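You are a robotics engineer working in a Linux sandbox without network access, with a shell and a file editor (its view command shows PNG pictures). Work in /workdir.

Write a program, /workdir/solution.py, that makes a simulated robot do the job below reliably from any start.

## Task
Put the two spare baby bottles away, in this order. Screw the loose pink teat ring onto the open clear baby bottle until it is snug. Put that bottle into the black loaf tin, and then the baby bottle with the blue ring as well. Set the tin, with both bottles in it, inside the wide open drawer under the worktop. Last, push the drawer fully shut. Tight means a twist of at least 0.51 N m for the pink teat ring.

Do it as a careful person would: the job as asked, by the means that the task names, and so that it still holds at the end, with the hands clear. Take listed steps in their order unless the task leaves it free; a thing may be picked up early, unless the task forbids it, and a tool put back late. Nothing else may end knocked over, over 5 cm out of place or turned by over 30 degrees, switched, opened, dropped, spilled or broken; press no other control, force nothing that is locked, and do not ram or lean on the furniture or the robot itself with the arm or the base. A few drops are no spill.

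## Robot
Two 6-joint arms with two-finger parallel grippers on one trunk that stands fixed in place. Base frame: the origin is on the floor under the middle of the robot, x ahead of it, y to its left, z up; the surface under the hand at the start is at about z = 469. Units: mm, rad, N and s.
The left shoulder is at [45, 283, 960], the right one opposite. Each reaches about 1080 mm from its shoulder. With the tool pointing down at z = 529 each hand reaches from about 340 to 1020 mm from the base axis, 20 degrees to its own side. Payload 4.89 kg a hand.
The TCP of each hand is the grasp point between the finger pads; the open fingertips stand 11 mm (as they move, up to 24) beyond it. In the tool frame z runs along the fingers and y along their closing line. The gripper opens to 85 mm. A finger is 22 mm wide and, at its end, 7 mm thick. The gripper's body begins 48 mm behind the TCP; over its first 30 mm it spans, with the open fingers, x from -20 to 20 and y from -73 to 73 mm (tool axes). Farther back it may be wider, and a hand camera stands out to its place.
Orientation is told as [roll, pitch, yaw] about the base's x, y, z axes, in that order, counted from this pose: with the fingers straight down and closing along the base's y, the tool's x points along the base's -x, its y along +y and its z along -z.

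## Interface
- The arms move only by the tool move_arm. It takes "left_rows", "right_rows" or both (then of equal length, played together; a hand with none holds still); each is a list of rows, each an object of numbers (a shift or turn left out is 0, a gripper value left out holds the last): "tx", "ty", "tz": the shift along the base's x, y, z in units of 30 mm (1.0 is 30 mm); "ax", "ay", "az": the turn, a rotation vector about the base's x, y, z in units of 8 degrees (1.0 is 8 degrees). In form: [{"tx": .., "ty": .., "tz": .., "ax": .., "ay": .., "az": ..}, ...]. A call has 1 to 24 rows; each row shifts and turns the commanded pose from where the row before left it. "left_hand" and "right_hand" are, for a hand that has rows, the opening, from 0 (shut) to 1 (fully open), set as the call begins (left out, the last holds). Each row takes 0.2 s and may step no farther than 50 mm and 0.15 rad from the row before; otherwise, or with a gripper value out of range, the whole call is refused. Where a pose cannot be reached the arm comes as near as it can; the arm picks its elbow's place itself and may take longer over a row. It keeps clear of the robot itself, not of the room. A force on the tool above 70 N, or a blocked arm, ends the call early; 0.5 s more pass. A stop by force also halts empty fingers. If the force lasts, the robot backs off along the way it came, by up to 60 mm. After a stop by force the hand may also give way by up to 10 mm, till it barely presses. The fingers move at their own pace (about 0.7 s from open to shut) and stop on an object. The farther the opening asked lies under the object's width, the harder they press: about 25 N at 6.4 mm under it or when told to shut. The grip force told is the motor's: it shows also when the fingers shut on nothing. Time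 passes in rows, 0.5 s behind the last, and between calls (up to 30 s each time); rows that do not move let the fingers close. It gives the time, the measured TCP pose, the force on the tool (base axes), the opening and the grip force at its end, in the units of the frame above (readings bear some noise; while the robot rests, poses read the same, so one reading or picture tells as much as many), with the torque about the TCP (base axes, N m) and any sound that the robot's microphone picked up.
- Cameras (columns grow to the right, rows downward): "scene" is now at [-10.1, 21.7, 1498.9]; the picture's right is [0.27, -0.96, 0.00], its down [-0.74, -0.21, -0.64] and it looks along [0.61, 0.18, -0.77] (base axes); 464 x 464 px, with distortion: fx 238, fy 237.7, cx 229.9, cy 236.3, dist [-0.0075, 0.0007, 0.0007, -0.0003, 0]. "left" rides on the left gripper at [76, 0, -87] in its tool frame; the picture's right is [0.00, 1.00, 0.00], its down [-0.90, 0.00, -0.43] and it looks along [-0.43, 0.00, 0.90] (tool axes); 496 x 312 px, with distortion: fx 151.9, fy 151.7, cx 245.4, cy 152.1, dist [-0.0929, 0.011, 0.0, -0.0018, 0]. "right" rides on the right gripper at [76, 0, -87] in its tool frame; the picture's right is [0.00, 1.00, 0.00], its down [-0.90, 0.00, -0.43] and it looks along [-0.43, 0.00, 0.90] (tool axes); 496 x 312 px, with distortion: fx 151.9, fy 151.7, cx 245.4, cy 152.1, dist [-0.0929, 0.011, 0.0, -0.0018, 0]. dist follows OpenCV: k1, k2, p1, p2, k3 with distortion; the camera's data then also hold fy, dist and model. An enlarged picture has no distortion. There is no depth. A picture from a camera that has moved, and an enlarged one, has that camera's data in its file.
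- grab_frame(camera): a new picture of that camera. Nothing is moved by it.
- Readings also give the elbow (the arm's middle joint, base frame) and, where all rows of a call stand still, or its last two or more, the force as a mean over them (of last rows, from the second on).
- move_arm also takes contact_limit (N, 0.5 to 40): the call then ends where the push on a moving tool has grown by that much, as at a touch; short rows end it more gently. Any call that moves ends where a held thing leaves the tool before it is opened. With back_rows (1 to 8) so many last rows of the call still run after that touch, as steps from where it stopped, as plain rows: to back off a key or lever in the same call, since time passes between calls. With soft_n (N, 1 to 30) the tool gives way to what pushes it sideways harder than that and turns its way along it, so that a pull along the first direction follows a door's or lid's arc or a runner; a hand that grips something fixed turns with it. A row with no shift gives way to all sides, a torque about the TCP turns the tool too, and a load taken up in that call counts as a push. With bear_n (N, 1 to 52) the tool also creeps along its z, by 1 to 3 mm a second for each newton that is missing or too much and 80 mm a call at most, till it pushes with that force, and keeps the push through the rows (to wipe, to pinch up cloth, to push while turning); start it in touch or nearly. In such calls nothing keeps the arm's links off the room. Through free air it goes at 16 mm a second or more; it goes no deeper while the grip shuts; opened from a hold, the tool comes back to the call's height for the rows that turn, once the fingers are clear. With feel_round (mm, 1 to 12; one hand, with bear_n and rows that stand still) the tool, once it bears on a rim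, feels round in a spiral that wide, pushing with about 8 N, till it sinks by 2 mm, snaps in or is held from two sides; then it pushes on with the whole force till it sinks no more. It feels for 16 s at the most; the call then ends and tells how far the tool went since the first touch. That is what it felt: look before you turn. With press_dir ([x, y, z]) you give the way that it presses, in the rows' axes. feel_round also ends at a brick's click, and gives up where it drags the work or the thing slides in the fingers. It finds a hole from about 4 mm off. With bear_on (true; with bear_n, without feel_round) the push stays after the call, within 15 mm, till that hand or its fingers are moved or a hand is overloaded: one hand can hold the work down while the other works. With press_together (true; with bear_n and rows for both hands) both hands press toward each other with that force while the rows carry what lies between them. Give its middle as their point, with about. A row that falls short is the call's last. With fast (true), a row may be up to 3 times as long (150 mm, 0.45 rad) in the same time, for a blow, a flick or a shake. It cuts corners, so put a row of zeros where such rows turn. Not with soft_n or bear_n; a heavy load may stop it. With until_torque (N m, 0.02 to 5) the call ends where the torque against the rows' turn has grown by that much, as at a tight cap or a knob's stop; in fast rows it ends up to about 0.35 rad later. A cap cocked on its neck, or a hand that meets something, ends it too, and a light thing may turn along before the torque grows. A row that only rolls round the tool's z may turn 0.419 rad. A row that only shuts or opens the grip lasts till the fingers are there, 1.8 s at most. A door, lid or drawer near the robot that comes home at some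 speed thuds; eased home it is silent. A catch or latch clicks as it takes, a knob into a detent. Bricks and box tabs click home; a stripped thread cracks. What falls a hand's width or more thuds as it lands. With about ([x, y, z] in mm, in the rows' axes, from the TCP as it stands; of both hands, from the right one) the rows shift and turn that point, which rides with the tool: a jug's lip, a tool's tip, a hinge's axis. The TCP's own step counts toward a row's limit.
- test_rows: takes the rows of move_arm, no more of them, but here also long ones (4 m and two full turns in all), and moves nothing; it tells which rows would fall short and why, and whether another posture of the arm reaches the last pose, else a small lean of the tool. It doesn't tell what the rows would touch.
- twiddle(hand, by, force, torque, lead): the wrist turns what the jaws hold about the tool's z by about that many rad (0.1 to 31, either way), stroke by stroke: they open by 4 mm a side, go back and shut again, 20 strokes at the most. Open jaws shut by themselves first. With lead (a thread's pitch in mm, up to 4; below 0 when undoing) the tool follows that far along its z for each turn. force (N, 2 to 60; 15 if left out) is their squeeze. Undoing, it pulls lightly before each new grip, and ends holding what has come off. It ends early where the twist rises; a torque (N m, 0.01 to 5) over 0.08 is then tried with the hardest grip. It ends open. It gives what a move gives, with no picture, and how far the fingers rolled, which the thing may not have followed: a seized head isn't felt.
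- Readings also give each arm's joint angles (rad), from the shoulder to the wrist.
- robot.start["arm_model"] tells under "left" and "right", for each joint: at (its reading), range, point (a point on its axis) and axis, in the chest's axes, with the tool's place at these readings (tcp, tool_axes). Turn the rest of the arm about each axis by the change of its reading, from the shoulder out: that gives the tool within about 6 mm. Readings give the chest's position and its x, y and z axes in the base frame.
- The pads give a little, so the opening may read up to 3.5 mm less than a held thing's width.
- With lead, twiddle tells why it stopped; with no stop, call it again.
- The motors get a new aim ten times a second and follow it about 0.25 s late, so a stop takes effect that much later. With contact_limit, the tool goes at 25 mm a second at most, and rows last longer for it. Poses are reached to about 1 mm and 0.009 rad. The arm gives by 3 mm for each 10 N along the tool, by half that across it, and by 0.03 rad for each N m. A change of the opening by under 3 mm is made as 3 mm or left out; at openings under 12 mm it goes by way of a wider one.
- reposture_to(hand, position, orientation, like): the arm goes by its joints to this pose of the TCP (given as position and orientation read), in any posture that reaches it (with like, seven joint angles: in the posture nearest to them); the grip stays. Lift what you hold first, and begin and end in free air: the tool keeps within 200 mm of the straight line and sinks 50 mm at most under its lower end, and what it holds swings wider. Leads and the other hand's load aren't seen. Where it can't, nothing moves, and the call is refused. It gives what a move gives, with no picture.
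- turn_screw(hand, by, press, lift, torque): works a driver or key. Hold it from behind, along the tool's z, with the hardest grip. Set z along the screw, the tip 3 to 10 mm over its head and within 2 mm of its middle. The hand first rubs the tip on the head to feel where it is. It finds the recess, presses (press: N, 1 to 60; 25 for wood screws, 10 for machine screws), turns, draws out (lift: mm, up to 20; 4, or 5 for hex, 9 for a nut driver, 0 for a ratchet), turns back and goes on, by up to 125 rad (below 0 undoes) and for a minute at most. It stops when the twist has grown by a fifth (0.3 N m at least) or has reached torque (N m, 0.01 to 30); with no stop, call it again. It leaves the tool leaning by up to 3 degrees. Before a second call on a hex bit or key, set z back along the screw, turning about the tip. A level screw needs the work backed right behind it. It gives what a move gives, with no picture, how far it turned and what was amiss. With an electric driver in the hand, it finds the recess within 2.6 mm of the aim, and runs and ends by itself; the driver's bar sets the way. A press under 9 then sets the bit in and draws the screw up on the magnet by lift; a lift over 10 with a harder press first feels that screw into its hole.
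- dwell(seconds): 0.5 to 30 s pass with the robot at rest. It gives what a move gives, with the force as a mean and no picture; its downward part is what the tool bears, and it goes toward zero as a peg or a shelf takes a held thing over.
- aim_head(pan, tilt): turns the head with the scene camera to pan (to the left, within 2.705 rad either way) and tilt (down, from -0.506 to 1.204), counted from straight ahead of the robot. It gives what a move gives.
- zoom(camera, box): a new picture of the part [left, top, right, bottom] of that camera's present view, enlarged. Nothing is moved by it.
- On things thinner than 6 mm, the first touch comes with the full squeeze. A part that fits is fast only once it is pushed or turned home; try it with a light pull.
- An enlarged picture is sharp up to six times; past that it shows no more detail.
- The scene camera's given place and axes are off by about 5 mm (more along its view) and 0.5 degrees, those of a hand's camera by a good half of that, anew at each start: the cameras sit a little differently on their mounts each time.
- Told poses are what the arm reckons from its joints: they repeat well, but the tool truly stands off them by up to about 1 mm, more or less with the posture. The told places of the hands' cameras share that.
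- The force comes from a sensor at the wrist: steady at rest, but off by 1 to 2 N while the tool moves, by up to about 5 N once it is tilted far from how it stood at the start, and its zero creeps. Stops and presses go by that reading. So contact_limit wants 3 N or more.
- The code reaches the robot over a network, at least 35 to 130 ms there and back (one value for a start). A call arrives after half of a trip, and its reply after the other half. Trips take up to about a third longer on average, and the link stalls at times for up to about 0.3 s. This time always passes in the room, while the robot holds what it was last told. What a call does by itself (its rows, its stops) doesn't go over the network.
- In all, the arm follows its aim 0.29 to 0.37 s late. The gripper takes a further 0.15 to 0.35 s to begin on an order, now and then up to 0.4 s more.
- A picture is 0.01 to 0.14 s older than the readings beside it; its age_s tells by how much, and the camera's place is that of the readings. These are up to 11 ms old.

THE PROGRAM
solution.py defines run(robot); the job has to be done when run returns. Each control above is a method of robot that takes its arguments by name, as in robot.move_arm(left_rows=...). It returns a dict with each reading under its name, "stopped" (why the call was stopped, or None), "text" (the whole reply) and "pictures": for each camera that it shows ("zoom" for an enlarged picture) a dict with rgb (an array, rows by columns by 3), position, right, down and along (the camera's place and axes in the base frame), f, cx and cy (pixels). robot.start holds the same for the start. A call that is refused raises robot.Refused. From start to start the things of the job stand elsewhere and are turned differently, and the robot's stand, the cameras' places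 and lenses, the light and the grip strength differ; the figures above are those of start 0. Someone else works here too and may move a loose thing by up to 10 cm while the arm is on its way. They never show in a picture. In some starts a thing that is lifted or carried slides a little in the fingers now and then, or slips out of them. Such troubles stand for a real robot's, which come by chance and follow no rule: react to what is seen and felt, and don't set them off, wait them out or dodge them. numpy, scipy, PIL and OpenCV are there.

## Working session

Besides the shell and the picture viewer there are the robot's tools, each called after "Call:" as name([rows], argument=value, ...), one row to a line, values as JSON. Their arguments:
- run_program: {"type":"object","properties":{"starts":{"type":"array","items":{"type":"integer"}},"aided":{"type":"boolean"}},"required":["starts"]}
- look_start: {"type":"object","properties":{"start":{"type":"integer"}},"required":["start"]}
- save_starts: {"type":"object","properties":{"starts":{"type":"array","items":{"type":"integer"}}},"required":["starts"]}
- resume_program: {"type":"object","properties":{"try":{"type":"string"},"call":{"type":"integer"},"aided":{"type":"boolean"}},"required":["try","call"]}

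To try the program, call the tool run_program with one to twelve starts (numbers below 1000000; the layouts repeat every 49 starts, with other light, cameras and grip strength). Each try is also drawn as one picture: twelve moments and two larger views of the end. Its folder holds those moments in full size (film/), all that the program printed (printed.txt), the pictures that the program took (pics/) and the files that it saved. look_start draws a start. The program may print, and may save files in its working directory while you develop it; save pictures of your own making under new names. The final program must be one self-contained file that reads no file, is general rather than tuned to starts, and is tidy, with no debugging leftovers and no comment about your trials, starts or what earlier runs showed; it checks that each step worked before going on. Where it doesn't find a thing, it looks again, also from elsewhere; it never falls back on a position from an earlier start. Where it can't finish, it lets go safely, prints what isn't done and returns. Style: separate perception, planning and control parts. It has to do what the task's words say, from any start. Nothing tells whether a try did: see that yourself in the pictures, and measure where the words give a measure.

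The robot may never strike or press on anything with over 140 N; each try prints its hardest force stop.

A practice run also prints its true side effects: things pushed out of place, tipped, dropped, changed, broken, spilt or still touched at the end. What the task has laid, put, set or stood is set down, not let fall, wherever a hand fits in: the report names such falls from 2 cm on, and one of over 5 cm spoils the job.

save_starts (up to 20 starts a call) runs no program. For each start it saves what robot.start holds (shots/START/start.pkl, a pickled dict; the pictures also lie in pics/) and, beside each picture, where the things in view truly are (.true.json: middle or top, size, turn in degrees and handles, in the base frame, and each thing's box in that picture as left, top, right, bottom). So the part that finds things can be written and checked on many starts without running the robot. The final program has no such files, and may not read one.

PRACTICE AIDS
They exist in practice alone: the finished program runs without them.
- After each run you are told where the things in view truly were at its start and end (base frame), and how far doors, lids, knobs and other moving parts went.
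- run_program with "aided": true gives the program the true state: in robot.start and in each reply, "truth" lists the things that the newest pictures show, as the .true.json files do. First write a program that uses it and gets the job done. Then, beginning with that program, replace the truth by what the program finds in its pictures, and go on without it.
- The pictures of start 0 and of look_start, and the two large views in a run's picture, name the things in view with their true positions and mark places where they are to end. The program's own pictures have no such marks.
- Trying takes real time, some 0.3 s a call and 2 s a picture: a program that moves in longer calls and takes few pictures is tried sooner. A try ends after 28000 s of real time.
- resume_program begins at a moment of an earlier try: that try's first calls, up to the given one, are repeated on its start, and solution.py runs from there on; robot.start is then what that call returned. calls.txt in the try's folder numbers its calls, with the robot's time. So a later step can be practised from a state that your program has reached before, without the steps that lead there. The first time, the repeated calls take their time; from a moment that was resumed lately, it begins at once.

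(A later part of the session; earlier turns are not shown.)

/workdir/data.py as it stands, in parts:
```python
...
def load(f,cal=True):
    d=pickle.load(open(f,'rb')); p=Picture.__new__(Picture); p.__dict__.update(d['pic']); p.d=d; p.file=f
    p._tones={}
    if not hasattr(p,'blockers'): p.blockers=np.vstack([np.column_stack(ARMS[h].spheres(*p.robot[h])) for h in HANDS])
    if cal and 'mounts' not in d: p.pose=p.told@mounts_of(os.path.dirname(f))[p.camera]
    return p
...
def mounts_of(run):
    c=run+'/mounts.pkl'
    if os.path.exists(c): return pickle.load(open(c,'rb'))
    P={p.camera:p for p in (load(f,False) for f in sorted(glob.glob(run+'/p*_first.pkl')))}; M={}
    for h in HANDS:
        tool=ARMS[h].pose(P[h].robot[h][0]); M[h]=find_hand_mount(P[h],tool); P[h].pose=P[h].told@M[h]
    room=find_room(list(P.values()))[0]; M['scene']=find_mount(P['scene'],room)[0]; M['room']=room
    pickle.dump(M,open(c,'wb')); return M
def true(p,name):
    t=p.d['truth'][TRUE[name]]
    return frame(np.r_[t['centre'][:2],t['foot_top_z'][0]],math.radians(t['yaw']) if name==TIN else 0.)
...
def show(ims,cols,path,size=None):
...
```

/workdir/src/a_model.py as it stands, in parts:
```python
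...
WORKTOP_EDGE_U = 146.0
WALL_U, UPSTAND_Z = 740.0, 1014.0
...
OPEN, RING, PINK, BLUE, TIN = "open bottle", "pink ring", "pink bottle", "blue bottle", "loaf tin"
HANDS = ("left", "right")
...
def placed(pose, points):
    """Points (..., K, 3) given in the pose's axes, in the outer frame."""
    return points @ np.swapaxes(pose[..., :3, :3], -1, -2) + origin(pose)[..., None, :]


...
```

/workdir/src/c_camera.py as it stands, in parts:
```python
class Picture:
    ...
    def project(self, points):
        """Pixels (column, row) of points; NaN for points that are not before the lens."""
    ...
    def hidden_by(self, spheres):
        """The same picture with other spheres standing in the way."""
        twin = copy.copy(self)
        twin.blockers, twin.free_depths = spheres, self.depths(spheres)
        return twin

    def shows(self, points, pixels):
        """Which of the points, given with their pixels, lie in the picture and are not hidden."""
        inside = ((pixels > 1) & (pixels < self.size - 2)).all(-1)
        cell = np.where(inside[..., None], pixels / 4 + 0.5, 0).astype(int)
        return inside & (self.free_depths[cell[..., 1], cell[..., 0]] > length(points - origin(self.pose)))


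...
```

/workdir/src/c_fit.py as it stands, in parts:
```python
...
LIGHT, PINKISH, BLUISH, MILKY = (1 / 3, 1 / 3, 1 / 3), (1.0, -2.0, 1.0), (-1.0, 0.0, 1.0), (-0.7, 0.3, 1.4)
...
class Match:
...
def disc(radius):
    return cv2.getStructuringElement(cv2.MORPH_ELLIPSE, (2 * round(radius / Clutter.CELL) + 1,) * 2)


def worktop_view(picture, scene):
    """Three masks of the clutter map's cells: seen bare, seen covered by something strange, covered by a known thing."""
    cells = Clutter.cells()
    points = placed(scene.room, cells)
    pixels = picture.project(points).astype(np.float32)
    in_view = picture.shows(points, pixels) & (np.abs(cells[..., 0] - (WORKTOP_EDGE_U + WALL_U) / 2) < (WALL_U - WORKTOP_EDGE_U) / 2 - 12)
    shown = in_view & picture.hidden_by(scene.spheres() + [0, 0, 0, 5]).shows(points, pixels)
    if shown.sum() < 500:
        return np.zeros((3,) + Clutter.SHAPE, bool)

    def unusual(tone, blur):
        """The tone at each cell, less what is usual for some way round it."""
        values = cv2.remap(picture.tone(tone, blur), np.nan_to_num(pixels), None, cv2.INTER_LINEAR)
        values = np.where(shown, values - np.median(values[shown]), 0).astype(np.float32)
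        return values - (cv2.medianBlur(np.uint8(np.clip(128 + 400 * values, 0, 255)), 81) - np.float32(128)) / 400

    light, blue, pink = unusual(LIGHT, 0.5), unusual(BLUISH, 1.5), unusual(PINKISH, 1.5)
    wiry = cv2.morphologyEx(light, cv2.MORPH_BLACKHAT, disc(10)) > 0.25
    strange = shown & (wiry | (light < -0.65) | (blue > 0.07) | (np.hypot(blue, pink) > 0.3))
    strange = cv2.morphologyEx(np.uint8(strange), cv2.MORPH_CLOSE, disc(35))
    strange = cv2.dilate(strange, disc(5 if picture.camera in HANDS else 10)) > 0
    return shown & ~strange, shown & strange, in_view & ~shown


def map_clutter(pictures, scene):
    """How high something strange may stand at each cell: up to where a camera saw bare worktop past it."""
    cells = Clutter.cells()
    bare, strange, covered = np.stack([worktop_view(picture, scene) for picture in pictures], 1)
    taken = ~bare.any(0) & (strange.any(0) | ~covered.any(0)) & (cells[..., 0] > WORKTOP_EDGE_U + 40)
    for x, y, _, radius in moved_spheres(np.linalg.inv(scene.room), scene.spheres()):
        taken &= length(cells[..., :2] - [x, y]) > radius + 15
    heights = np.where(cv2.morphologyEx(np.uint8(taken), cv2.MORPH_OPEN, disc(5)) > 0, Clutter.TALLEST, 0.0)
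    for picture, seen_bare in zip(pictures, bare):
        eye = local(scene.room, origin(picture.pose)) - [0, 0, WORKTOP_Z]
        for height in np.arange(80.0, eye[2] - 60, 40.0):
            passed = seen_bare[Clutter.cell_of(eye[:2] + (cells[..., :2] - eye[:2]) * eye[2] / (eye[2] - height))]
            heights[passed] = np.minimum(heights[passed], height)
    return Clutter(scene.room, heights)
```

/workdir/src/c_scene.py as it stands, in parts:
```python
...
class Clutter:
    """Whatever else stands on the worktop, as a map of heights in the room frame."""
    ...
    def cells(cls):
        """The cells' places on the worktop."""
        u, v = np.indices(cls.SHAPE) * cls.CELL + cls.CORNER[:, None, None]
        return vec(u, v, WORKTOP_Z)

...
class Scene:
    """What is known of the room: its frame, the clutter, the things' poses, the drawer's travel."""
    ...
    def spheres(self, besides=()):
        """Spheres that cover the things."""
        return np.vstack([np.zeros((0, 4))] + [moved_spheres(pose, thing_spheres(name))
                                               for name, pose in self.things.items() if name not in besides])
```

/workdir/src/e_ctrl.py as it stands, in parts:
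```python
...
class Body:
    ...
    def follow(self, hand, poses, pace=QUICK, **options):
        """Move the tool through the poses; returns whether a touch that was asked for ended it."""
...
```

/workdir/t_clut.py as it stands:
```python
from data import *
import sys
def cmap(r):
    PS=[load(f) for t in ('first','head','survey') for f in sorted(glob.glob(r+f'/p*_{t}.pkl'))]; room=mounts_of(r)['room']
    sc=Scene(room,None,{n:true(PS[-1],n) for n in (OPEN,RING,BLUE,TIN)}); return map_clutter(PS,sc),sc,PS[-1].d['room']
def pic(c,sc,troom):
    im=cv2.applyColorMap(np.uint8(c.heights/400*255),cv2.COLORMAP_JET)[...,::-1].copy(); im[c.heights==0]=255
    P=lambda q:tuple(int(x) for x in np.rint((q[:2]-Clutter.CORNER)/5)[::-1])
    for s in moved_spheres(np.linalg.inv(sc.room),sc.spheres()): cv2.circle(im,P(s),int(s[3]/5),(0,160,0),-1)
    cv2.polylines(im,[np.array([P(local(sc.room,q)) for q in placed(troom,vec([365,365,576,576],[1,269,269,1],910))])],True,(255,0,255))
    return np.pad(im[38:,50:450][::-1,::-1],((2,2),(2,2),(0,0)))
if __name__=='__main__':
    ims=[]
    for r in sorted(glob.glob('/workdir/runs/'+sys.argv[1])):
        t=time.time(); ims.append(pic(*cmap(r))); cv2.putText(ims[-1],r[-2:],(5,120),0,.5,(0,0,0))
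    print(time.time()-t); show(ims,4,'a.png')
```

```bash
cd /workdir && sed -n 330,620p src/d_plan.py; cat src/z_truth.py
```

```text
        states = connect(first, last, lambda states: space.at_poses(poses_of(states)), draw_vias, np.array([1, 1, 1.5, 200.0]))
        return None if states is None else poses_of(states)

    def way_up(self, hand):
        """Poses that take an empty hand from where it is to above everything, backing out first if that helps."""
        pose, opening = self.body.pose(hand), self.body.opening(hand)
        near = [name for name, thing in self.scene.things.items() if length(origin(thing) - origin(pose)) < 170]
        space = self.space(hand, opening, touching=("worktop", "drawer floor", "panel"), things=self.without(*near))
        options = [space.approaches(pose[None], standoff)[0][0, 4::-1] for standoff in (STANDOFF, STANDOFF / 2, 0.0)]
        return options[np.argmax(np.minimum(space.along(np.array(options)), 10) + [2, 1, 0])]

    def look_poses(self, hand, target, distance, dip):
        """Tool poses whose camera looks at the target about so, the best first."""
        arm = self.arms[hand]
        bearing = math.atan2(*(target - arm.base)[1::-1])
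        heading, far, steep = combinations(bearing + np.radians(np.arange(-60, 61, 10.0)),
                                           distance * np.array([1, 0.8, 1.25, 1.5, 1.9]), dip + np.radians([0, -10, 10, -20]))
        sight = vec(np.cos(heading) * np.cos(steep), np.sin(heading) * np.cos(steep), -np.sin(steep))
        poses = tool_frame(target - far[:, None] * sight, heading, steep + CAMERA_TILT - math.radians(17))
        poses = poses @ frame(-CAMERA_IN_TOOL)
        room = self.space(hand, FULL_OPENING, travelling=True).along(poses[:, None])
        value = (acceptable(room, 20) - 25 * np.abs(np.log(far / distance)) - 15 * np.abs(steep - dip)
                 - 5 * np.abs(wrap(heading - yaw_of(self.scene.room))))
        return [poses[k] for k in np.argsort(-value)[:4] if np.isfinite(value[k])]

    def rest_poses(self, hand):
        """Poses that keep a hand drawn in on its own side, the best first."""
        arm = self.arms[hand]
        outward, far, high = combinations(np.radians(np.arange(-10, 71, 10.0)), (380, 440), (1200, 1270, 1340))
        heading = -arm.sense * outward
        poses = tool_frame(arm.base * [1, 1, 0] + vec(far * np.cos(heading), far * np.sin(heading), high),
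                           heading, np.full(len(far), math.pi / 2))
        room = self.space(hand, FULL_OPENING, travelling=True).at_poses(poses)
        value = acceptable(np.minimum(room, 70), 20) - 30 * np.abs(outward - 0.4) - 0.05 * high
        return [poses[k] for k in np.argsort(-value)[:4] if np.isfinite(value[k])]

    # ---- taking and setting down

    def contents(self, name):
        """The things that ride in the named one."""
        return [other for other in (PINK, BLUE) if name == TIN and self.scene.in_tin(other)]

    def load_of(self, name, grip):
        """Spheres that cover a gripped thing and what is in it, in tool axes."""
        return np.vstack([moved_spheres(np.linalg.inv(grip) @ self.scene.things[part], thing_spheres(part))
                          for part in [name] + self.contents(name)])

    def carrying_space(self, hand, name, grip):
        return self.space(hand, JAWS[name][1], load=self.load_of(name, grip), touching=("worktop", "drawer floor"),
                          things=self.without(name, *self.contents(name)))

    def taking_space(self, hand, name, things=None, other=None):
        return self.space(hand, JAWS[name][0], touching=(name, "worktop", "drawer floor"), things=things, other=other)

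    def lifts(self, name, goal):
        """How much a thing rises at the start, and how high it arrives over its goal."""
        start, sinks = self.scene.things[name], goal[2, 3] < DRAWER_TOP_Z
        if name == TIN:
            clear = [LIFT if sinks else 6.0] * 2
        else:
            clear = [LIFT_OVER_TIN if self.scene.over_tin(pose) else LIFT for pose in (start, goal)]
        return [max(WORKTOP_Z + height - pose[2, 3], 0.0) for height, pose in zip(clear, (start, goal))]

    def placings(self, hand, name, grip, goals, costs, wanted=3):
        """The best ways to set a gripped thing at one of the goals, as (value, goal, turn)."""
        start = self.scene.things[name]
        if name == TIN:
            index, half_turns = combinations(np.arange(len(goals)), (-2, -1, 0, 1, 2))
            turn = wrap(yaw_of(goals)[index] - yaw_of(start)) + math.pi * half_turns
        else:
            index, turn = combinations(np.arange(len(goals)), np.radians(np.arange(-90, 91, 10.0)))
        ends = frame(origin(goals)[index], yaw_of(start) + turn)
        tools = ends @ np.linalg.inv(start) @ grip
        arm = self.arms[hand]
        joints, first = arm.solve(tools), arm.solve(grip)
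        swing = arm.sense * (joints[:, 0] - first[0]) - turn
        unwound = np.abs(np.nan_to_num(arm.sense * (joints[:, 5] - first[5]) - swing)) < 2.5
        cost = np.where(unwound, costs[index] + 3 * np.abs(turn), np.inf)
        carrying, rise = self.carrying_space(hand, name, grip), self.lifts(name, goals[0])[1]
        leaving = self.taking_space(hand, name, self.without(name, *self.contents(name)))
        lowest = rise if self.scene.over_tin(goals[0]) and name != TIN else 0.0
        heights = np.linspace(lowest, rise, 2 + int((rise - lowest) / 50))
        values = {}

        def evaluate(chosen):
            down = shifted(tools[chosen, None], heights[:, None] * UP)
            room = np.minimum(carrying.along(down), leaving.approaches(tools[chosen])[1])
            values.update(zip(chosen, acceptable(room) - cost[chosen]))
            return [values[k] for k in chosen]

        bounds = acceptable(np.minimum(arm.leeway(joints), ENOUGH_ROOM)) - cost
        return [(values[k], ends[k], turn[k]) for k in best_first(bounds, evaluate, wanted, chunk=40, budget=600)]

    def carry(self, hand, name, grip, goals, costs):
        """For a thing in this grip: the goal it will stand at and the way there, or None."""
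        start = self.scene.things[name]
        for _, goal, turn in self.placings(hand, name, grip, goals, costs):
            way = self.carrying_way(self.carrying_space(hand, name, grip), np.linalg.inv(start) @ grip,
                                    start, goal, turn, self.lifts(name, goal))
            if way is not None:
                return goal, way
        return None

    def choose_grip(self, name, goals, costs):
        """The hand and grip that best bring a thing to one of the goals, or None."""
        grips, penalty = grips_on(name, self.scene.things[name], loaded=bool(self.contents(name)))
        hands = np.repeat(HANDS, len(grips))
        grips, penalty = np.concatenate([grips, grips]), np.tile(penalty, 2)
        room = np.concatenate([self.taking_space(hand, name).approaches(grips[hands == hand])[1] for hand in HANDS])
        twist = np.concatenate([np.abs(self.arms[hand].solve(grips[hands == hand])[:, 4:] - [math.pi / 2, 0]) @ [4, 1]
                                for hand in HANDS])
        in_reach = np.concatenate([np.full(len(grips) // 2, length(origin(goals) - self.arms[hand].base).min() < 1100)
                                   for hand in HANDS])
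        bounds = np.where(in_reach, acceptable(room) - penalty - np.nan_to_num(twist), -np.inf)

        def evaluate(chosen):
            found = [self.placings(hands[k], name, grips[k], goals, costs, wanted=1) for k in chosen]
            return [bounds[k] + best[0][0] - ENOUGH_ROOM + costs.min() if best else -np.inf for k, best in zip(chosen, found)]

        for k in best_first(bounds, evaluate, wanted=4, chunk=8, budget=120):
            if self.carry(hands[k], name, grips[k], goals, costs):
                return str(hands[k]), grips[k]
        return None

    # ---- places

    def free_spots(self, name, hands):
        """Free places near the worktop's edge that all these hands reach with ease, and their costs."""
        points = self.worktop_points((70, 100, 130, 170), 30.0)
        far = np.max([length(points - self.arms[hand].base) for hand in hands], 0)
        room = self.room_for(name, frame(points))
        cost = 0.1 * np.maximum(far - 750, 0) + 0.2 * np.maximum(90 - room, 0) + 0.01 * length(points - origin(self.scene.things[name]))
        chosen = [k for k in np.argsort(cost) if room[k] > 40][:30]
        return frame(points[chosen]), cost[chosen]

    def slots(self, name):
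        """The places in the tin that are left for a bottle, and their costs."""
        slots = self.scene.things[TIN] @ frame(vec([-TIN_SLOT, TIN_SLOT], 0.0, TIN_FLOOR_Z))
        for other in self.contents(TIN):
            if other != name:
                return slots[[np.argmax(length(origin(slots) - origin(self.scene.things[other])))]], np.zeros(1)
        # The first bottle leaves the nearer place to the arm that will bring the second.
        second = origin(self.scene.things.get(BLUE, self.scene.things[TIN]))
        far = length(origin(slots) - min((arm.base for arm in self.arms.values()), key=lambda base: length(base - second)))
        return slots, 0.15 * (far.max() - far)

    def drawer_places(self):
        """Places for the tin on the drawer's floor, and their costs."""
        u, v, yaw = combinations(np.arange(-130.0, 30.0, 25.0), np.arange(-240.0, 241.0, 60.0), np.radians(np.arange(0, 180, 15.0)))
        places = self.scene.room @ frame(vec(u, v, DRAWER_FLOOR_Z), yaw)
        corners = local(self.scene.room, placed(places, vec(*combinations((-1, 1), (-1, 1)), 0.0) * np.r_[TIN_HALF, 0]))
        inside = ((corners[..., 0].min(1) > PANEL_IN_U + 35) & (corners[..., 0].max(1) < UPPER_HANDLE_U - 35)
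                  & (np.abs(corners[..., 1]).max(1) < DRAWER_HALF - 40))
        away = np.abs(v - local(self.scene.room, origin(self.scene.things[TIN]))[1])
        return places[inside], (0.02 * np.abs(v) + 0.01 * away)[inside]

    def loading_room(self, places):
        """How well the tin, once filled, could be lifted from each of the places."""
        grips = (places[:, None] @ wall_grips(loaded=True)[0]).reshape(-1, 4, 4)
        spaces = [self.space(hand, JAWS[TIN][0], things=self.without(TIN, PINK, BLUE)) for hand in HANDS]
        room = [np.minimum(space.approaches(grips)[1], space.at_poses(shifted(grips, LIFT * UP))) for space in spaces]
        return np.max(room, 0).reshape(len(places), -1).max(1)

    def tin_stations(self):
        """Places near the tin where it can be filled and lifted with ease, and their costs."""
        tin = self.scene.things[TIN]
        points = self.worktop_points(np.arange(80, 300, 30), 40.0)
        index, yaw = combinations(np.arange(len(points)), yaw_of(tin) + np.radians(np.arange(-90, 90, 15.0)))
        places = frame(points[index], yaw)
        cost = 0.04 * length(origin(places) - origin(tin))
        room = self.room_for(TIN, places, ignored=self.contents(TIN))
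        cost += 0.2 * np.maximum(80 - room, 0)
        chosen = best_first(np.where(room > 40, -cost, -np.inf), wanted=120,
                            evaluate=lambda k: np.where(self.loading_room(places[k]) >= ENOUGH_ROOM, -cost[k], -np.inf))
        return places[chosen], cost[chosen]

    # ---- screwing

    def bottle(self):
        """The name that the bottle for the pink ring goes by just now."""
        return OPEN if OPEN in self.scene.things else PINK

    @staticmethod
    def holds(spots, heading):
        return backed(tool_frame(spots + HOLD_HEIGHT * UP, heading, np.full(np.shape(heading), HOLD_PITCH)), 4.0)

    def sweep(self, hand, spots, z):
        """Upright tool poses over the spots, through half a turn of the wrist: (N, 5, 4, 4)."""
        arm = self.arms[hand]
        reach = (spots - arm.base)[..., :2]
        swing = np.arctan2(reach[..., 1], reach[..., 0]) - arm.sense * np.arcsin(np.minimum(arm.wrist_offset / length(reach), 1))
        heading = swing[..., None] + np.linspace(-math.pi / 2, math.pi / 2, 5)
        return tool_frame((spots * [1, 1, 0] + z * UP)[..., None, :], heading, np.full(heading.shape, math.pi / 2))

    def ring_grips(self, hand, things=None, other=None):
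        """Upright grips on the loose ring with the room that each has, the best first."""
        foot = origin(self.scene.things[RING])
        grips = self.sweep(hand, foot, foot[2] + RING_GRIP_Z)
        grips = np.concatenate([grips, turned(grips[:-1], foot, math.pi / 8)])
        room = self.taking_space(hand, RING, things, other).approaches(grips)[1]
        order = np.argsort(-(room - np.nan_to_num(np.abs(self.arms[hand].solve(grips)[:, 5]))))
        return grips[order], room[order]

    def choose_screwing(self, with_ring=True):
        """The best arrangement for screwing, with the bottle left where it is if that will do."""
        here = origin(self.scene.things[self.bottle()])
        spots = np.vstack([here, self.worktop_points((50, 65, 85, 110, 140), 25.0)])
        room = self.room_for(self.bottle(), frame(spots))
        depth = local(self.scene.room, spots)[:, 0] - WORKTOP_EDGE_U
        cost = 8 + 0.02 * length(spots - here) + 0.15 * np.maximum(90 - depth, 0) + 0.2 * np.maximum(80 - room, 0)
        cost = np.r_[0.0, np.where(room > 35, cost, np.inf)[1:]]
        index, heading = combinations(np.arange(len(spots)), HEADINGS)
        options = []
        for holder, screwer in (HANDS, HANDS[::-1]):
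            tops = np.concatenate([self.sweep(screwer, spots, NECK_LOOK_Z),
                                   self.sweep(screwer, spots, WORKTOP_Z + RING_TIGHT_Z + RING_GRIP_Z)[:, ::-1]], 1)
            top_room = self.space(screwer, FULL_OPENING, things=self.without(OPEN, RING, PINK)).along(tops)
            holds = self.holds(spots[index], heading)
            leeway = np.minimum(self.arms[holder].leeway(self.arms[holder].solve(holds)), top_room[index])
            facing = np.arctan2(*(spots - self.arms[holder].base).T[1::-1])
            price = cost[index] + 4 * np.abs(wrap(heading - facing[index]))
            values = {}

            def evaluate(chosen):
                least = np.minimum(leeway[chosen], self.holding_space(holder).approaches(holds[chosen])[1])
                for k, value in zip(chosen, least):
                    if value >= LEAST_ROOM:
                        value = min(value, self.sharing_room(holder, holds[k], screwer, tops[index[k]], spots[index[k]], with_ring))
                    values[k] = float(acceptable(value)) - price[k]
                return [values[k] for k in chosen]

            for k in best_first(acceptable(leeway) - price, evaluate, wanted=8, chunk=20, budget=500):
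                options.append((values[k], Screwing(holder, screwer, spots[index[k]], holds[k], heading[k])))
        return [option for _, option in sorted(options, key=lambda pair: -pair[0])]

    def holding_space(self, hand):
        """The obstacles for the holding hand; its camera is meant to pass just over the worktop."""
        space = self.space(hand, JAWS[OPEN][0], things=self.without(OPEN, PINK))
        space.boxes = [(name, shifted(pose, -20 * UP) if name == "worktop" else pose, half) for name, pose, half in space.boxes]
        return space

    def sharing_room(self, holder, hold, screwer, tops, spot, with_ring):
        """The room that the screwing arm has beside the holding arm."""
        arm = self.arms[holder]
        joints = arm.solve(hold)
        links = np.column_stack(arm.links(joints)[1:])
        room = self.space(screwer, FULL_OPENING, things={}, other=links).along(tops[None])[0] + 10
        if with_ring:
            whole = np.column_stack(arm.spheres(joints, JAWS[OPEN][1]))
            room = min(room, self.ring_grips(screwer, {**self.scene.things, OPEN: frame(spot)}, whole)[1][0])
        return room

    # ---- the drawer

    def choose_push(self):
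        """The push on the drawer's front that takes it farthest, or None."""
        scene, left = self.scene, DRAWER_TRAVEL - self.scene.pushed
        v, heading, pitch = combinations(np.arange(-420.0, 421.0, 60.0), np.radians(np.arange(-180, 180, 15.0)), np.radians([90, 75, 60, 48, 36]))
        keep = (np.abs(heading) < 0.8) | (pitch > 1.5)
        v, heading, pitch = v[keep], heading[keep], pitch[keep]
        tools = tool_frame(np.zeros(3), heading, pitch)
        tips = placed(tools, vec(*combinations((-11, 11), (-7, 7)), tip_length(0)))
        height = np.interp(pitch, [0.9, 1.5], [660, 688])
        tools = scene.room @ shifted(tools, vec(PANEL_OUT_U + scene.pushed - tips[..., 0].max(1), v, height - tips[..., 2].mean(1)))
        inward = scene.room[:3, 0]
        strokes = np.linspace(0, left, 2 + int(left / 25))
        best, best_value = None, -np.inf
        for hand in HANDS:
            room = self.space(hand, 0.0, things={}, touching=("panel",)).along(self.way_to_push(tools))
            reached = np.where(room >= 15, 0.0, -np.inf)
            for stroke in strokes[1:]:
                going = np.flatnonzero(reached >= stroke - strokes[1] - 1)
                space = self.space(hand, 0.0, things={}, touching=("panel", "cupboards"), pushed=scene.pushed + stroke)
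                now = space.at_poses(shifted(tools[going], stroke * inward))
                going, now = going[now >= 15], now[now >= 15]
                reached[going], room[going] = stroke, np.minimum(room[going], now)
            value = (0.1 * np.minimum(reached, 280) + 40 * (reached >= left - 1) + room
                     - 0.12 * np.abs(v) - 3 * np.abs(heading) + np.where(reached > 0, 0, -np.inf))
            k = np.argmax(value)
            if value[k] > best_value:
                best, best_value = Push(hand, tools[k], reached[k]), value[k]
        return best

    def way_to_push(self, touches):
        """Poses from above down to just before the drawer's front."""
        inward, back = self.scene.room[:3, 0], -touches[..., :3, 2] * [1, 1, 0]
        steps = [(0.45, 230), (0.45, 140), (0.3, 60), (0.0, 0)]
        return np.stack([shifted(touches, 100 * share * back + rise * UP - 20 * inward) for share, rise in steps] + [touches], -3)


import pickle
TRUE = {OPEN: 'pink baby bottle', PINK: 'pink baby bottle', BLUE: 'chilled milk bottle', TIN: 'loaf tin', RING: 'pink teat ring'}
@dataclass
class Sighting:
    foot: np.ndarray
    tool: np.ndarray
class Eyes:
    def __init__(self, body):
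        self.body = body; self.cameras = Cameras(body); self.n = 0; self.T = {}
        self.note(body.robot.start)
        d = self.T['wide middle drawer inside']; room = frame(np.array(d['top']) * [1, 1, 0], math.radians(d['yaw'] + 90))
        c = Clutter.cells(); u, v = c[..., 0], c[..., 1]
        self.scene = Scene(room, Clutter(room, ((u > 365) & (v > 5) & (v < 275)) | ((u > 285) & (v > 325)) | ((u > 455) & (v < -850))))
        self.surveyed = False
        for p in self.cameras.first: self.save(p, 'first')
    def note(self, r):
        for t in r.get('truth', []): self.T[t['name']] = t
    def true(self, name):
        t = self.T[TRUE[name]]
        if t['tilt'] > 8: print('TILTED', t)
        return frame(np.r_[t['centre'][:2], t['foot_top_z'][0]], math.radians(t['yaw']) if name == TIN else 0.0)
    def save(self, p, tag):
        if p is None: print('no picture', tag); return
        self.note(self.body.reading); self.n += 1
        d = {k: v for k, v in p.__dict__.items()}
        pickle.dump(dict(pic=d, tag=tag, truth=dict(self.T), fresh=[t['name'] for t in self.body.reading.get('truth', [])], things=dict(self.scene.things), room=self.scene.room), open(f'p{self.n:03d}_{tag}.pkl', 'wb'))
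    def around(self, name, margin):
        s = moved_spheres(self.scene.things[name], thing_spheres(name))
        return (s[:, None, :3] + (s[:, 3:, None] + margin) * np.vstack([np.eye(3), -np.eye(3)])).reshape(-1, 3)
    def update(self, name):
        new = self.true(name); old = self.scene.things.get(name)
        if old is not None and name == TIN and abs(wrap(yaw_of(new) - yaw_of(old))) > 1.57: new = new @ frame(np.zeros(3), math.pi)
        if old is not None and length(origin(new) - origin(old)) > 4: print('  moved', name, np.round(origin(new) - origin(old)), 't', self.body.reading['clock'])
        self.scene.things[name] = new
    def survey(self, handler, missing):
        room = self.scene.room
        if not self.surveyed:
            self.surveyed = True
            self.save(self.cameras.aim_head(placed(room, vec([330], -250, 930))[0]), 'head')
            self.save(self.cameras.close_up('scene', placed(room, vec(*combinations((146, 700), (-800, 200), (910, 1070))))), 'survey')
            for hand, v in (('left', -40), ('right', -480)):
                if handler.look_at(hand, placed(room, vec([400], v, 910))[0]): self.save(self.cameras.whole(hand), 'survey')
                else: print('no look', hand)
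                handler.rest(hand)
        else: self.watch()
        for n in missing(): self.update(n)
    def watch(self, besides=()):
        names = [n for n in self.scene.things if n not in besides and not self.scene.in_drawer(n)]
        if names: self.save(self.cameras.close_up('scene', np.vstack([self.around(n, 100) for n in names])), 'watch')
        for n in names: self.update(n)
    def inspect(self, name, hand):
        self.save(self.cameras.close_up(hand, self.around(name, 40)), 'inspect_' + name.split()[0] + name.split()[1]); self.update(name)
    def sight(self, name, hand):
        self.save(self.cameras.close_up(hand, self.around(name, 5)), 'sight'); return Sighting(origin(self.true(name)), self.body.pose(hand))
    def calibrate(self, hand, a, b): pass
_call = Body.call
def _logged(self, control, **a):
    r = _call(self, control, **a)
    known = ('clock', 'left_', 'right_', 'chest', 'head pan', 'left joints', 'right joints')
    extra = [l[:150] for l in r['text'].split('\n') if not l.startswith(known) and 'as much as was asked' not in l]
    if control in ('move_arm', 'twiddle') and extra:
        h = a.get('hand') or ('left' if 'left_rows' in a else 'right')
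        print('   ', r['clock'], control, h, r[h + '_position'], r[h + '_wrist_force'], r[h + '_opening'], r[h + '_finger_force'], extra)
    return r
Body.call = _logged
_take = Handler.take
def _take2(self, hand, name, grip, *a):
    _take(self, hand, name, grip, *a)
    print(f"[{self.body.reading['clock']:.0f} {hand[0]} {name} p{math.degrees(math.asin(min(1,-grip[2,2]))):.0f} {self.body.reading[hand + '_finger_force']:.0f}N]", end=' ')
Handler.take = _take2
_carry = Handler.carry
def _carry2(self, hand, name, places):
    goal = _carry(self, hand, name, places); e = self.eyes
    e.save(e.cameras.close_up(hand, e.around(name, 25)), 'held_' + name.split()[0] + name.split()[1])
    t = e.T[TRUE[name]]; h = {TIN: 35, RING: 25.5}.get(name, 56); d = np.array(t['centre']) - placed(self.scene.things[name], vec([0], 0, h))[0]
    if length(d) > 2.5 or t['tilt'] > 1: print('\n  HELD', name, np.round(d), 'tilt', t['tilt'], 'op', self.body.opening(hand))
    return goal
Handler.carry = _carry2
```

```bash
cd /workdir && ls runs/ | tr '\n' ' ' && ls runs/016_54* | head -60 | tr '\n' ' ' && cat > t_clut2.py <<'E'
from t_clut import *
r=sorted(glob.glob('/workdir/runs/'+sys.argv[1]))[0]
PS=[load(f) for t in ('first','head','survey') for f in sorted(glob.glob(r+f'/p*_{t}.pkl'))]; room=mounts_of(r)['room']
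sc=Scene(room,None,{n:true(PS[-1],n) for n in (OPEN,RING,BLUE,TIN)})
ims=[]
for p in PS:
    b,s,c=worktop_view(p,sc)
    px=p.project(placed(room,Clutter.cells())).astype(np.float32)
    top=cv2.remap(p.rgb,np.nan_to_num(px,nan=-5),None,cv2.INTER_LINEAR)
    o=top.copy(); o[s]=o[s]*[1,.4,.4]; o[c]=o[c]*[.4,.4,1]; o[~(b|s|c)]//=4
    cut=lambda im:cv2.resize(im[38:,130:420][::-1,::-1],None,fx=2,fy=2,interpolation=cv2.INTER_NEAREST)
    ims+=[cut(top),cut(o)]
show(ims,2,'a.png')
E
OMP_NUM_THREADS=1 python3 t_clut2.py '016_*54'
```

```text
004_start0 005_start0 006_start0 007_start0 008_start7 009_start7 010_start7 011_start7 012_start0 013_start0 014_start0 015_start0 015_start7 016_start50 016_start54 016_start61 016_start66 016_start67 016_start70 016_start71 016_start72 016_start81 016_start84 016_start89 016_start94 ls: cannot access 'runs/016_54*': No such file or directory
```

View /workdir/view/a.png

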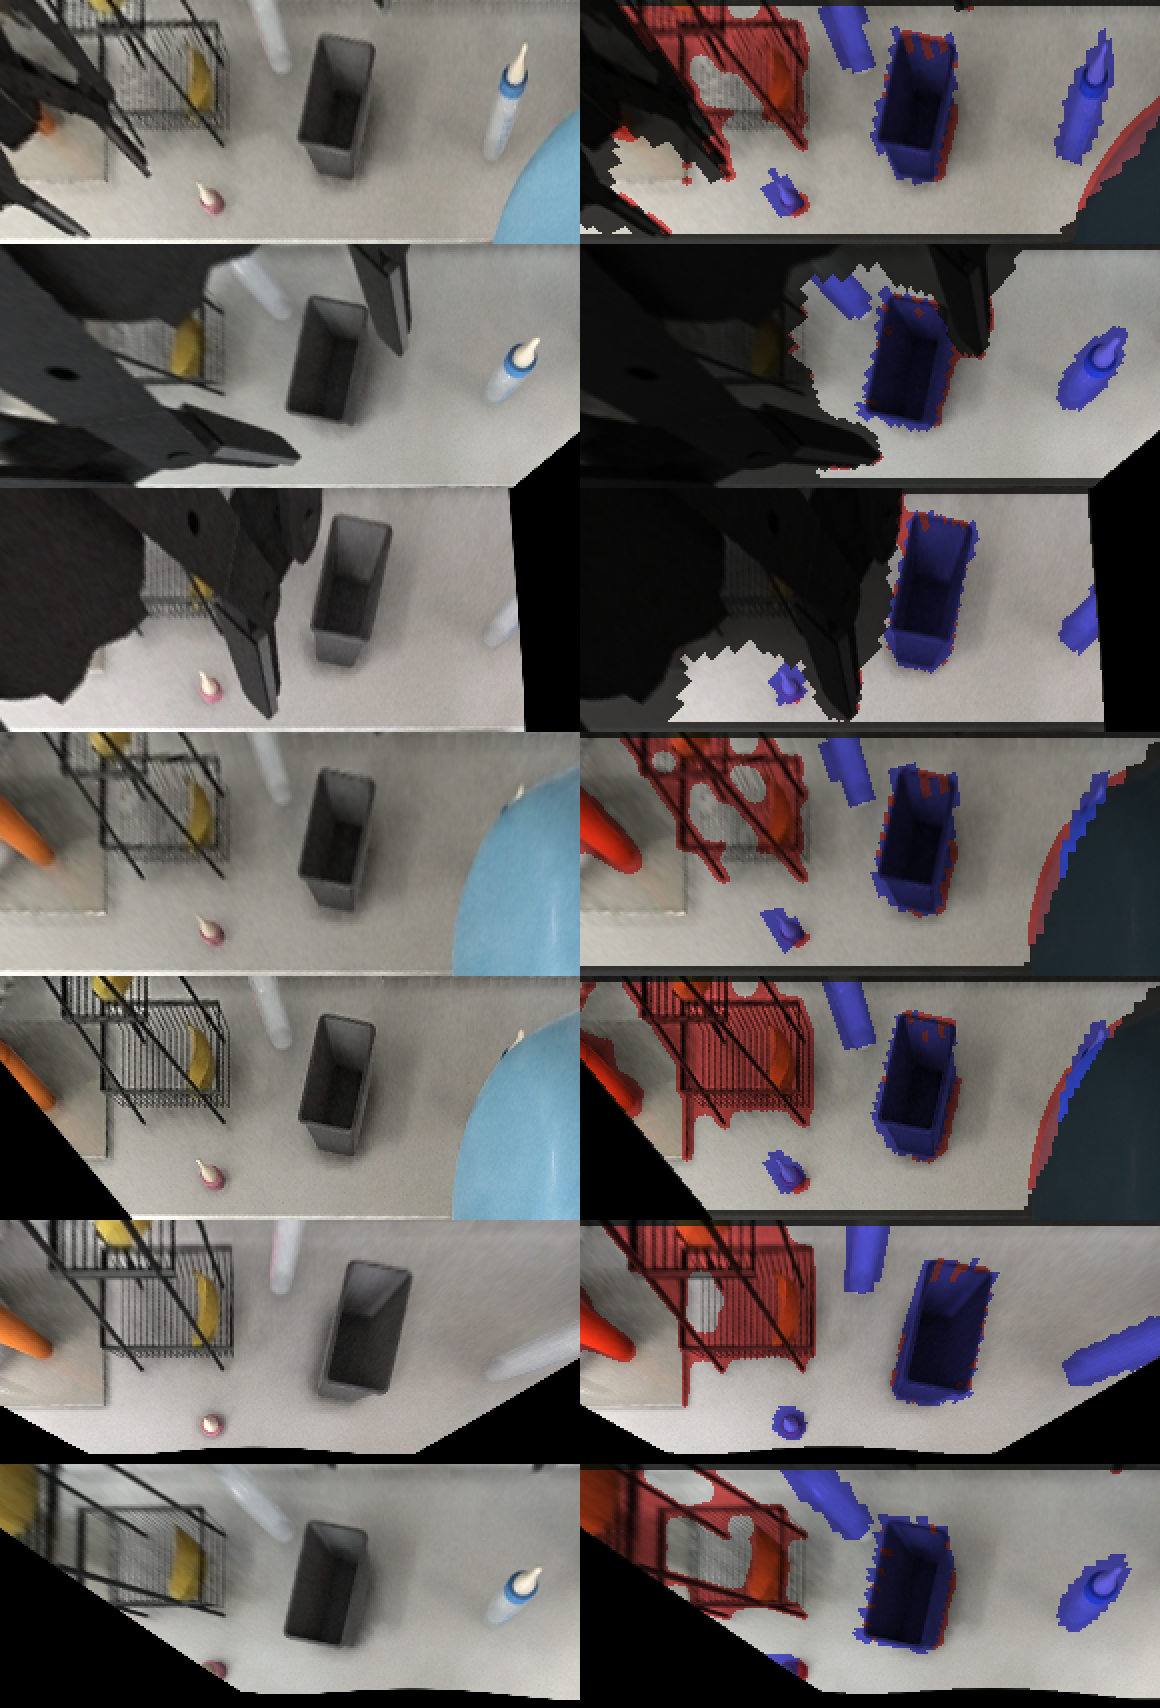

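```bash
cd /workdir && python3 - <<'E'
s=open('src/c_fit.py').read()
i=s.index('def worktop_view'); j=s.index('def map_clutter')
s=s[:i]+'''def unusual(values, shown):
    """Values on the clutter map's cells, less the smooth trend that most of the shown ones follow."""
    u, v = np.indices(Clutter.SHAPE) / 100.0
    terms = np.stack([np.ones_like(u), u, v, u * u, u * v, v * v], -1)
    known, given = terms[shown][::5], values[shown][::5]
    off = given - np.median(given)
    for _ in range(6):
        usual = np.abs(off) < 2.5 * np.median(np.abs(off))
        trend = np.linalg.lstsq(known[usual], given[usual], rcond=None)[0]
        off = given - known @ trend
    return np.where(shown, values - terms @ trend, 0).astype(np.float32)


def filled(mask):
    """The mask with each of its larger patches filled out to its convex hull."""
    result = mask.astype(np.uint8)
    for outline in cv2.findContours(cv2.morphologyEx(result, cv2.MORPH_CLOSE, disc(15)), cv2.RETR_EXTERNAL, cv2.CHAIN_APPROX_SIMPLE)[0]:
        cv2.fillConvexPoly(result, cv2.convexHull(outline), 1)
    return result


def worktop_view(picture, scene):
    """Three masks of the clutter map's cells: seen bare, seen covered by something strange, covered by a known thing."""
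    cells = Clutter.cells()
    points = placed(scene.room, cells)
    pixels = picture.project(points).astype(np.float32)
    in_view = picture.shows(points, pixels) & (np.abs(cells[..., 0] - (WORKTOP_EDGE_U + WALL_U) / 2) < (WALL_U - WORKTOP_EDGE_U) / 2 - 12)
    shown = in_view & picture.hidden_by(scene.spheres() + [0, 0, 0, 5]).shows(points, pixels)
    if shown.sum() < 500:
        return np.zeros((3,) + Clutter.SHAPE, bool)
    light, blue, pink = (unusual(cv2.remap(picture.tone(tone, blur), np.nan_to_num(pixels), None, cv2.INTER_LINEAR), shown)
                         for tone, blur in ((LIGHT, 0.5), (BLUISH, 2.0), (PINKISH, 2.0)))
    odd = (cv2.morphologyEx(light, cv2.MORPH_BLACKHAT, disc(10)) > 0.25) | (light < -0.65) | (np.abs(blue) > 0.09) | (np.abs(pink) > 0.25)
    strange = filled(odd & (cv2.erode(np.uint8(shown), disc(15)) > 0))
    strange = cv2.dilate(strange, disc(5 if picture.camera in HANDS else 10)) > 0
    return shown & ~strange & ~odd, shown & strange, in_view & ~shown


'''+s[j:]
open('src/c_fit.py','w').write(s)
E
sed -i "s/for t in ('first','head','survey')/for t in ('survey',)/" t_clut.py t_clut2.py
OMP_NUM_THREADS=1 python3 t_clut.py '01[56]_*'
```

```text
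0.46217989921569824
```

View /workdir/view/a.png

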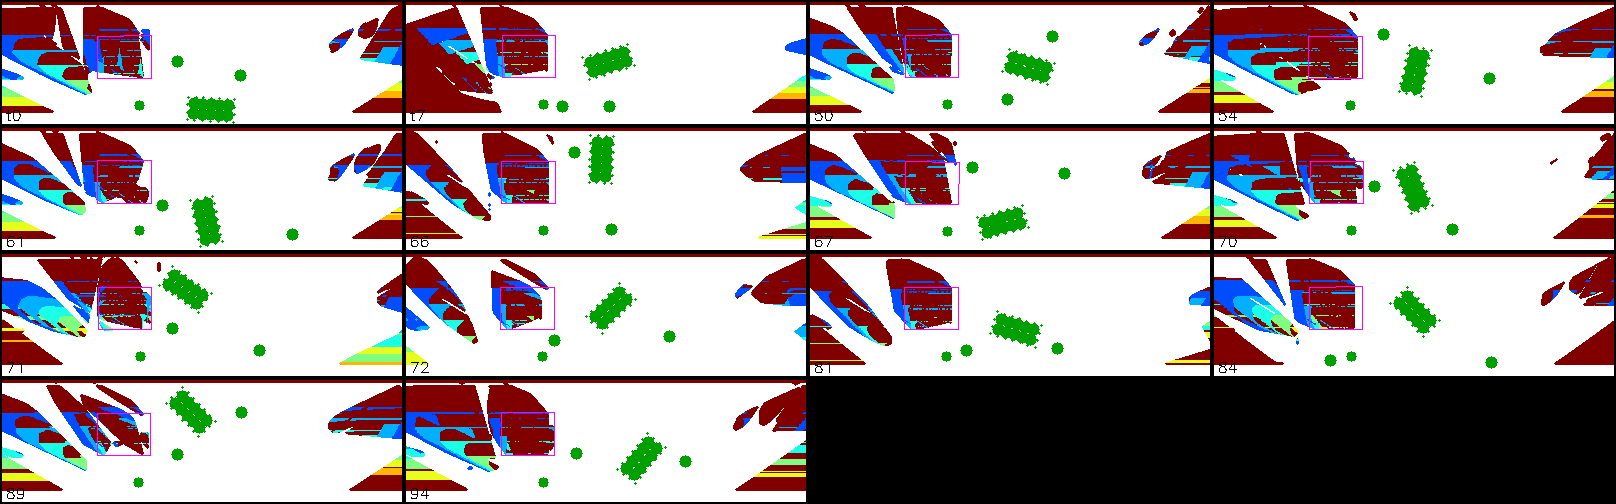

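```bash
cd /workdir && python3 - <<'E'
s=open('t_clut2.py').read()
s='''from t_clut import *
ims=[]
for pat in sys.argv[1:]:
  r=sorted(glob.glob('/workdir/runs/01[56]_start'+pat))[0]
  PS=[load(f) for t in ('survey',) for f in sorted(glob.glob(r+f'/p*_{t}.pkl'))]; room=mounts_of(r)['room']
  sc=Scene(room,None,{n:true(PS[-1],n) for n in (OPEN,RING,BLUE,TIN)})
  for p in PS:
    b,s,c=worktop_view(p,sc)
    px=p.project(placed(room,Clutter.cells())).astype(np.float32)
    top=cv2.remap(p.rgb,np.nan_to_num(px,nan=-5),None,cv2.INTER_LINEAR)
    o=top.copy(); o[s]=o[s]*[1,.4,.4]; o[c]=o[c]*[.4,.4,1]; o[~(b|s|c)]//=2
    cut=lambda im:cv2.resize(im[38:,200:450][::-1,::-1],None,fx=2,fy=2,interpolation=cv2.INTER_NEAREST)
    ims+=[np.vstack([cut(top),cut(o)])]
show(ims,3,'a.png')
'''
open('t_clut2.py','w').write(s)
E
OMP_NUM_THREADS=1 python3 t_clut2.py 72 89 67
```

```text
(no output)
```

View /workdir/view/a.png

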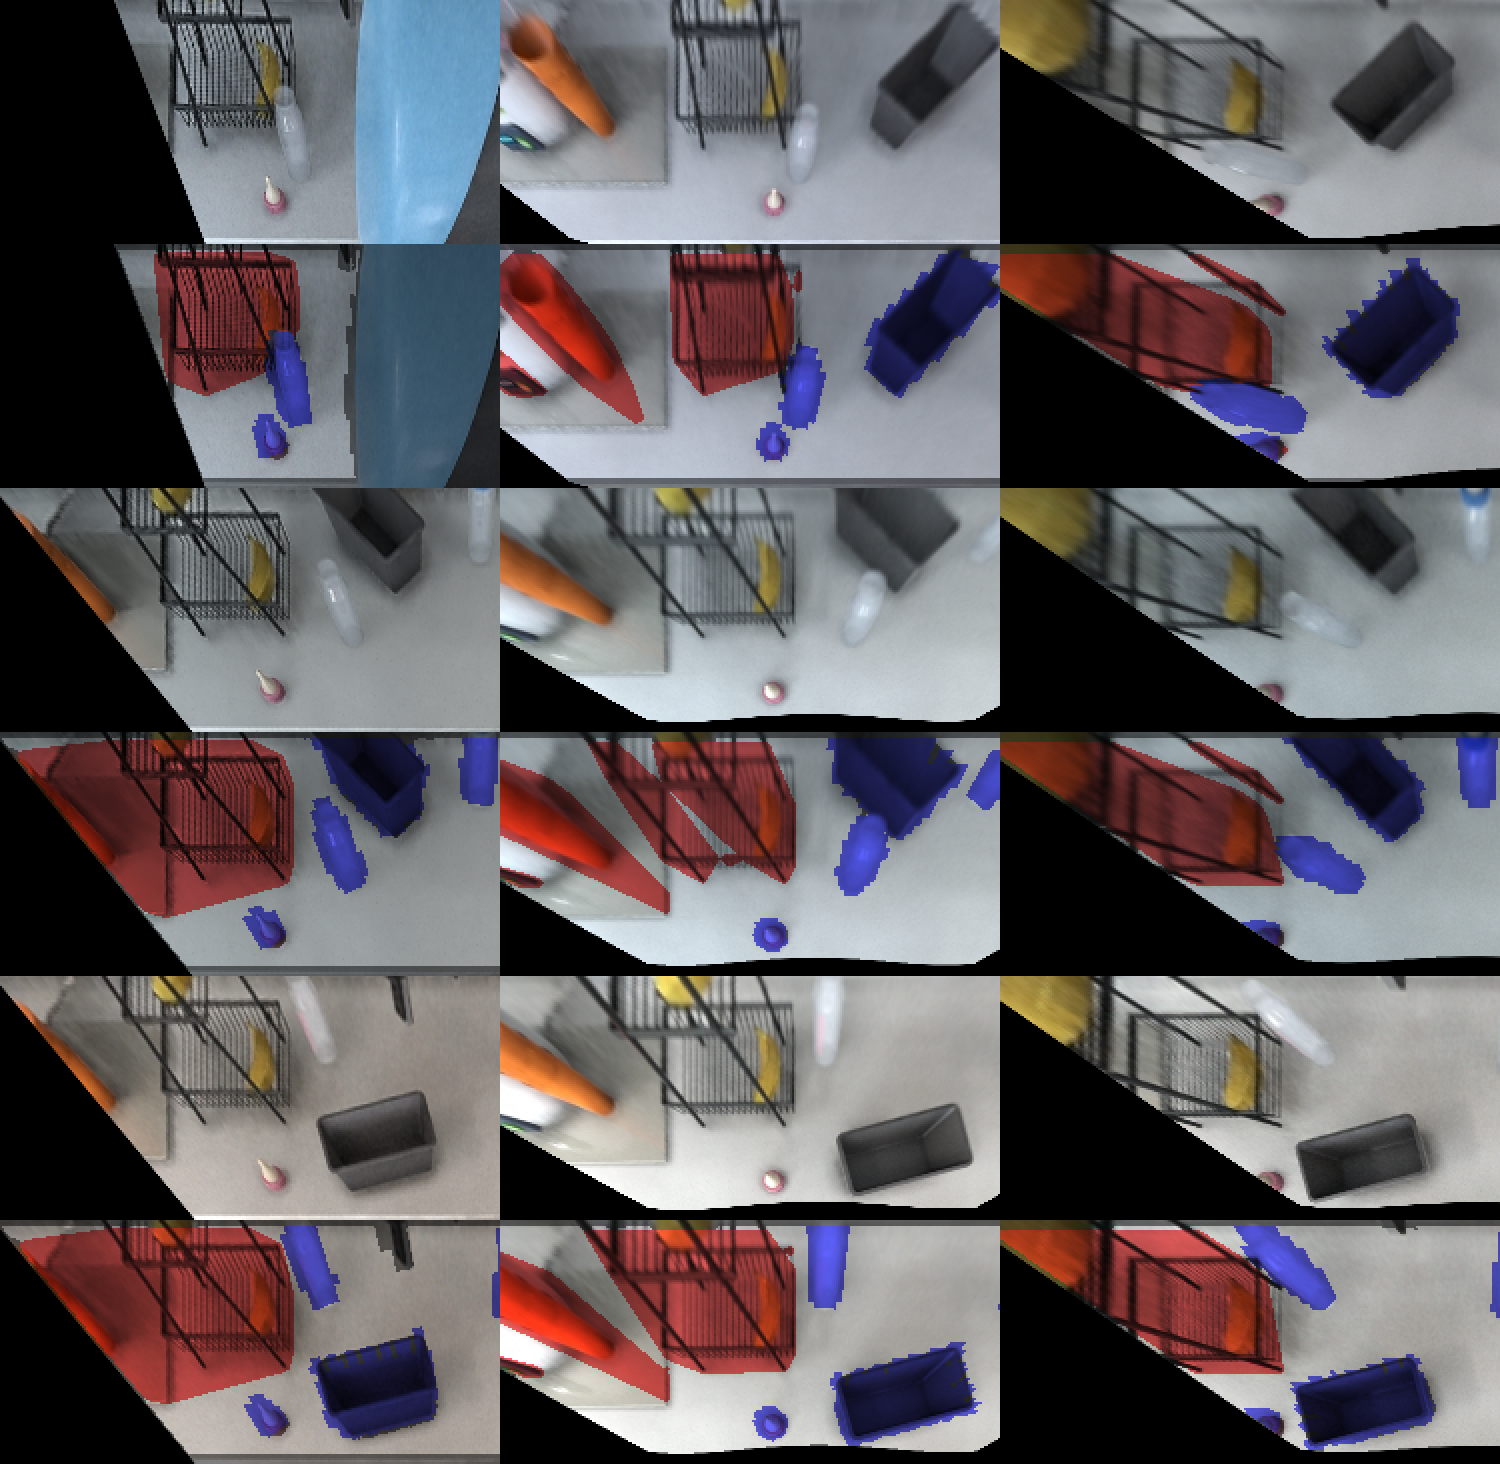

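```bash
cd /workdir && cat > t_clut3.py <<'E'
from t_clut import *
cells=Clutter.cells(); u,v=cells[...,0],cells[...,1]
for r in sorted(glob.glob('/workdir/runs/01[56]_*')):
  PS=[load(f) for f in sorted(glob.glob(r+f'/p*_survey.pkl'))]; room=mounts_of(r)['room']
  sc=Scene(room,None,{n:true(PS[-1],n) for n in (OPEN,RING,BLUE,TIN)}); out=[]
  for p in PS:
    pts=placed(room,cells); px=p.project(pts).astype(np.float32)
    shown=p.shows(pts,px)&(np.abs(u-443)<285)&p.hidden_by(sc.spheres()+[0,0,0,5]).shows(pts,px)
    if shown.sum()<500: continue
    L,B=[unusual(cv2.remap(p.tone(t,b),np.nan_to_num(px),None,cv2.INTER_LINEAR),shown) for t,b in((LIGHT,.5),(BLUISH,2.))]
    bh=cv2.morphologyEx(L,cv2.MORPH_BLACKHAT,disc(10)); er=cv2.erode(np.uint8(shown),disc(15))>0
    board=er&(u>310)&(u<380)&(v>350)&(v<430); free=er&(v<-30)&(v>-750)&(u<680)
    out.append(f"{p.camera[0]} board {np.median(B[board]) if board.any() else np.nan:5.2f} |B|99.8 {np.percentile(np.abs(B[free]),99.8) if free.any() else 0:.3f} bh {np.percentile(bh[free],99.9) if free.any() else 0:.2f}")
  print(r[-2:],' | '.join(out))
E
OMP_NUM_THREADS=1 python3 t_clut3.py
```

```text
t0 s board   nan |B|99.8 0.022 bh 0.03 | l board -0.10 |B|99.8 0.024 bh 0.06 | r board   nan |B|99.8 0.019 bh 0.04
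t7 s board   nan |B|99.8 0.015 bh 0.05 | l board -0.13 |B|99.8 0.018 bh 0.04 | r board   nan |B|99.8 0.016 bh 0.04
50 s board   nan |B|99.8 0.027 bh 0.06 | l board -0.09 |B|99.8 0.028 bh 0.04 | r board   nan |B|99.8 0.022 bh 0.04
54 s board -0.12 |B|99.8 0.443 bh 0.09 | l board -0.11 |B|99.8 0.024 bh 0.05 | r board   nan |B|99.8 0.021 bh 0.07
61 s board   nan |B|99.8 0.038 bh 0.06 | l board -0.13 |B|99.8 0.033 bh 0.06 | r board   nan |B|99.8 0.031 bh 0.05
66 s board   nan |B|99.8 0.015 bh 0.03 | l board -0.11 |B|99.8 0.032 bh 0.05 | r board   nan |B|99.8 0.023 bh 0.05
67 s board -0.11 |B|99.8 0.075 bh 0.07 | l board -0.10 |B|99.8 0.023 bh 0.03 | r board   nan |B|99.8 0.022 bh 0.04
70 s board   nan |B|99.8 0.023 bh 0.05 | l board -0.10 |B|99.8 0.022 bh 0.04 | r board -0.13 |B|99.8 0.053 bh 0.06
71 s board   nan |B|99.8 0.023 bh 0.08 | l board -0.10 |B|99.8 0.015 bh 0.05 | r board   nan |B|99.8 0.017 bh 0.05
72 s board   nan |B|99.8 0.017 bh 0.06 | l board -0.08 |B|99.8 0.022 bh 0.04 | r board   nan |B|99.8 0.015 bh 0.04
81 s board   nan |B|99.8 0.016 bh 0.07 | l board -0.14 |B|99.8 0.018 bh 0.08 | r board   nan |B|99.8 0.043 bh 0.04
84 s board   nan |B|99.8 0.020 bh 0.06 | l board -0.08 |B|99.8 0.020 bh 0.05 | r board   nan |B|99.8 0.037 bh 0.03
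89 s board -0.11 |B|99.8 0.523 bh 0.07 | l board -0.09 |B|99.8 0.017 bh 0.03 | r board   nan |B|99.8 0.019 bh 0.04
94 s board   nan |B|99.8 0.021 bh 0.10 | l board -0.12 |B|99.8 0.018 bh 0.06 | r board -0.18 |B|99.8 0.014 bh 0.04
```

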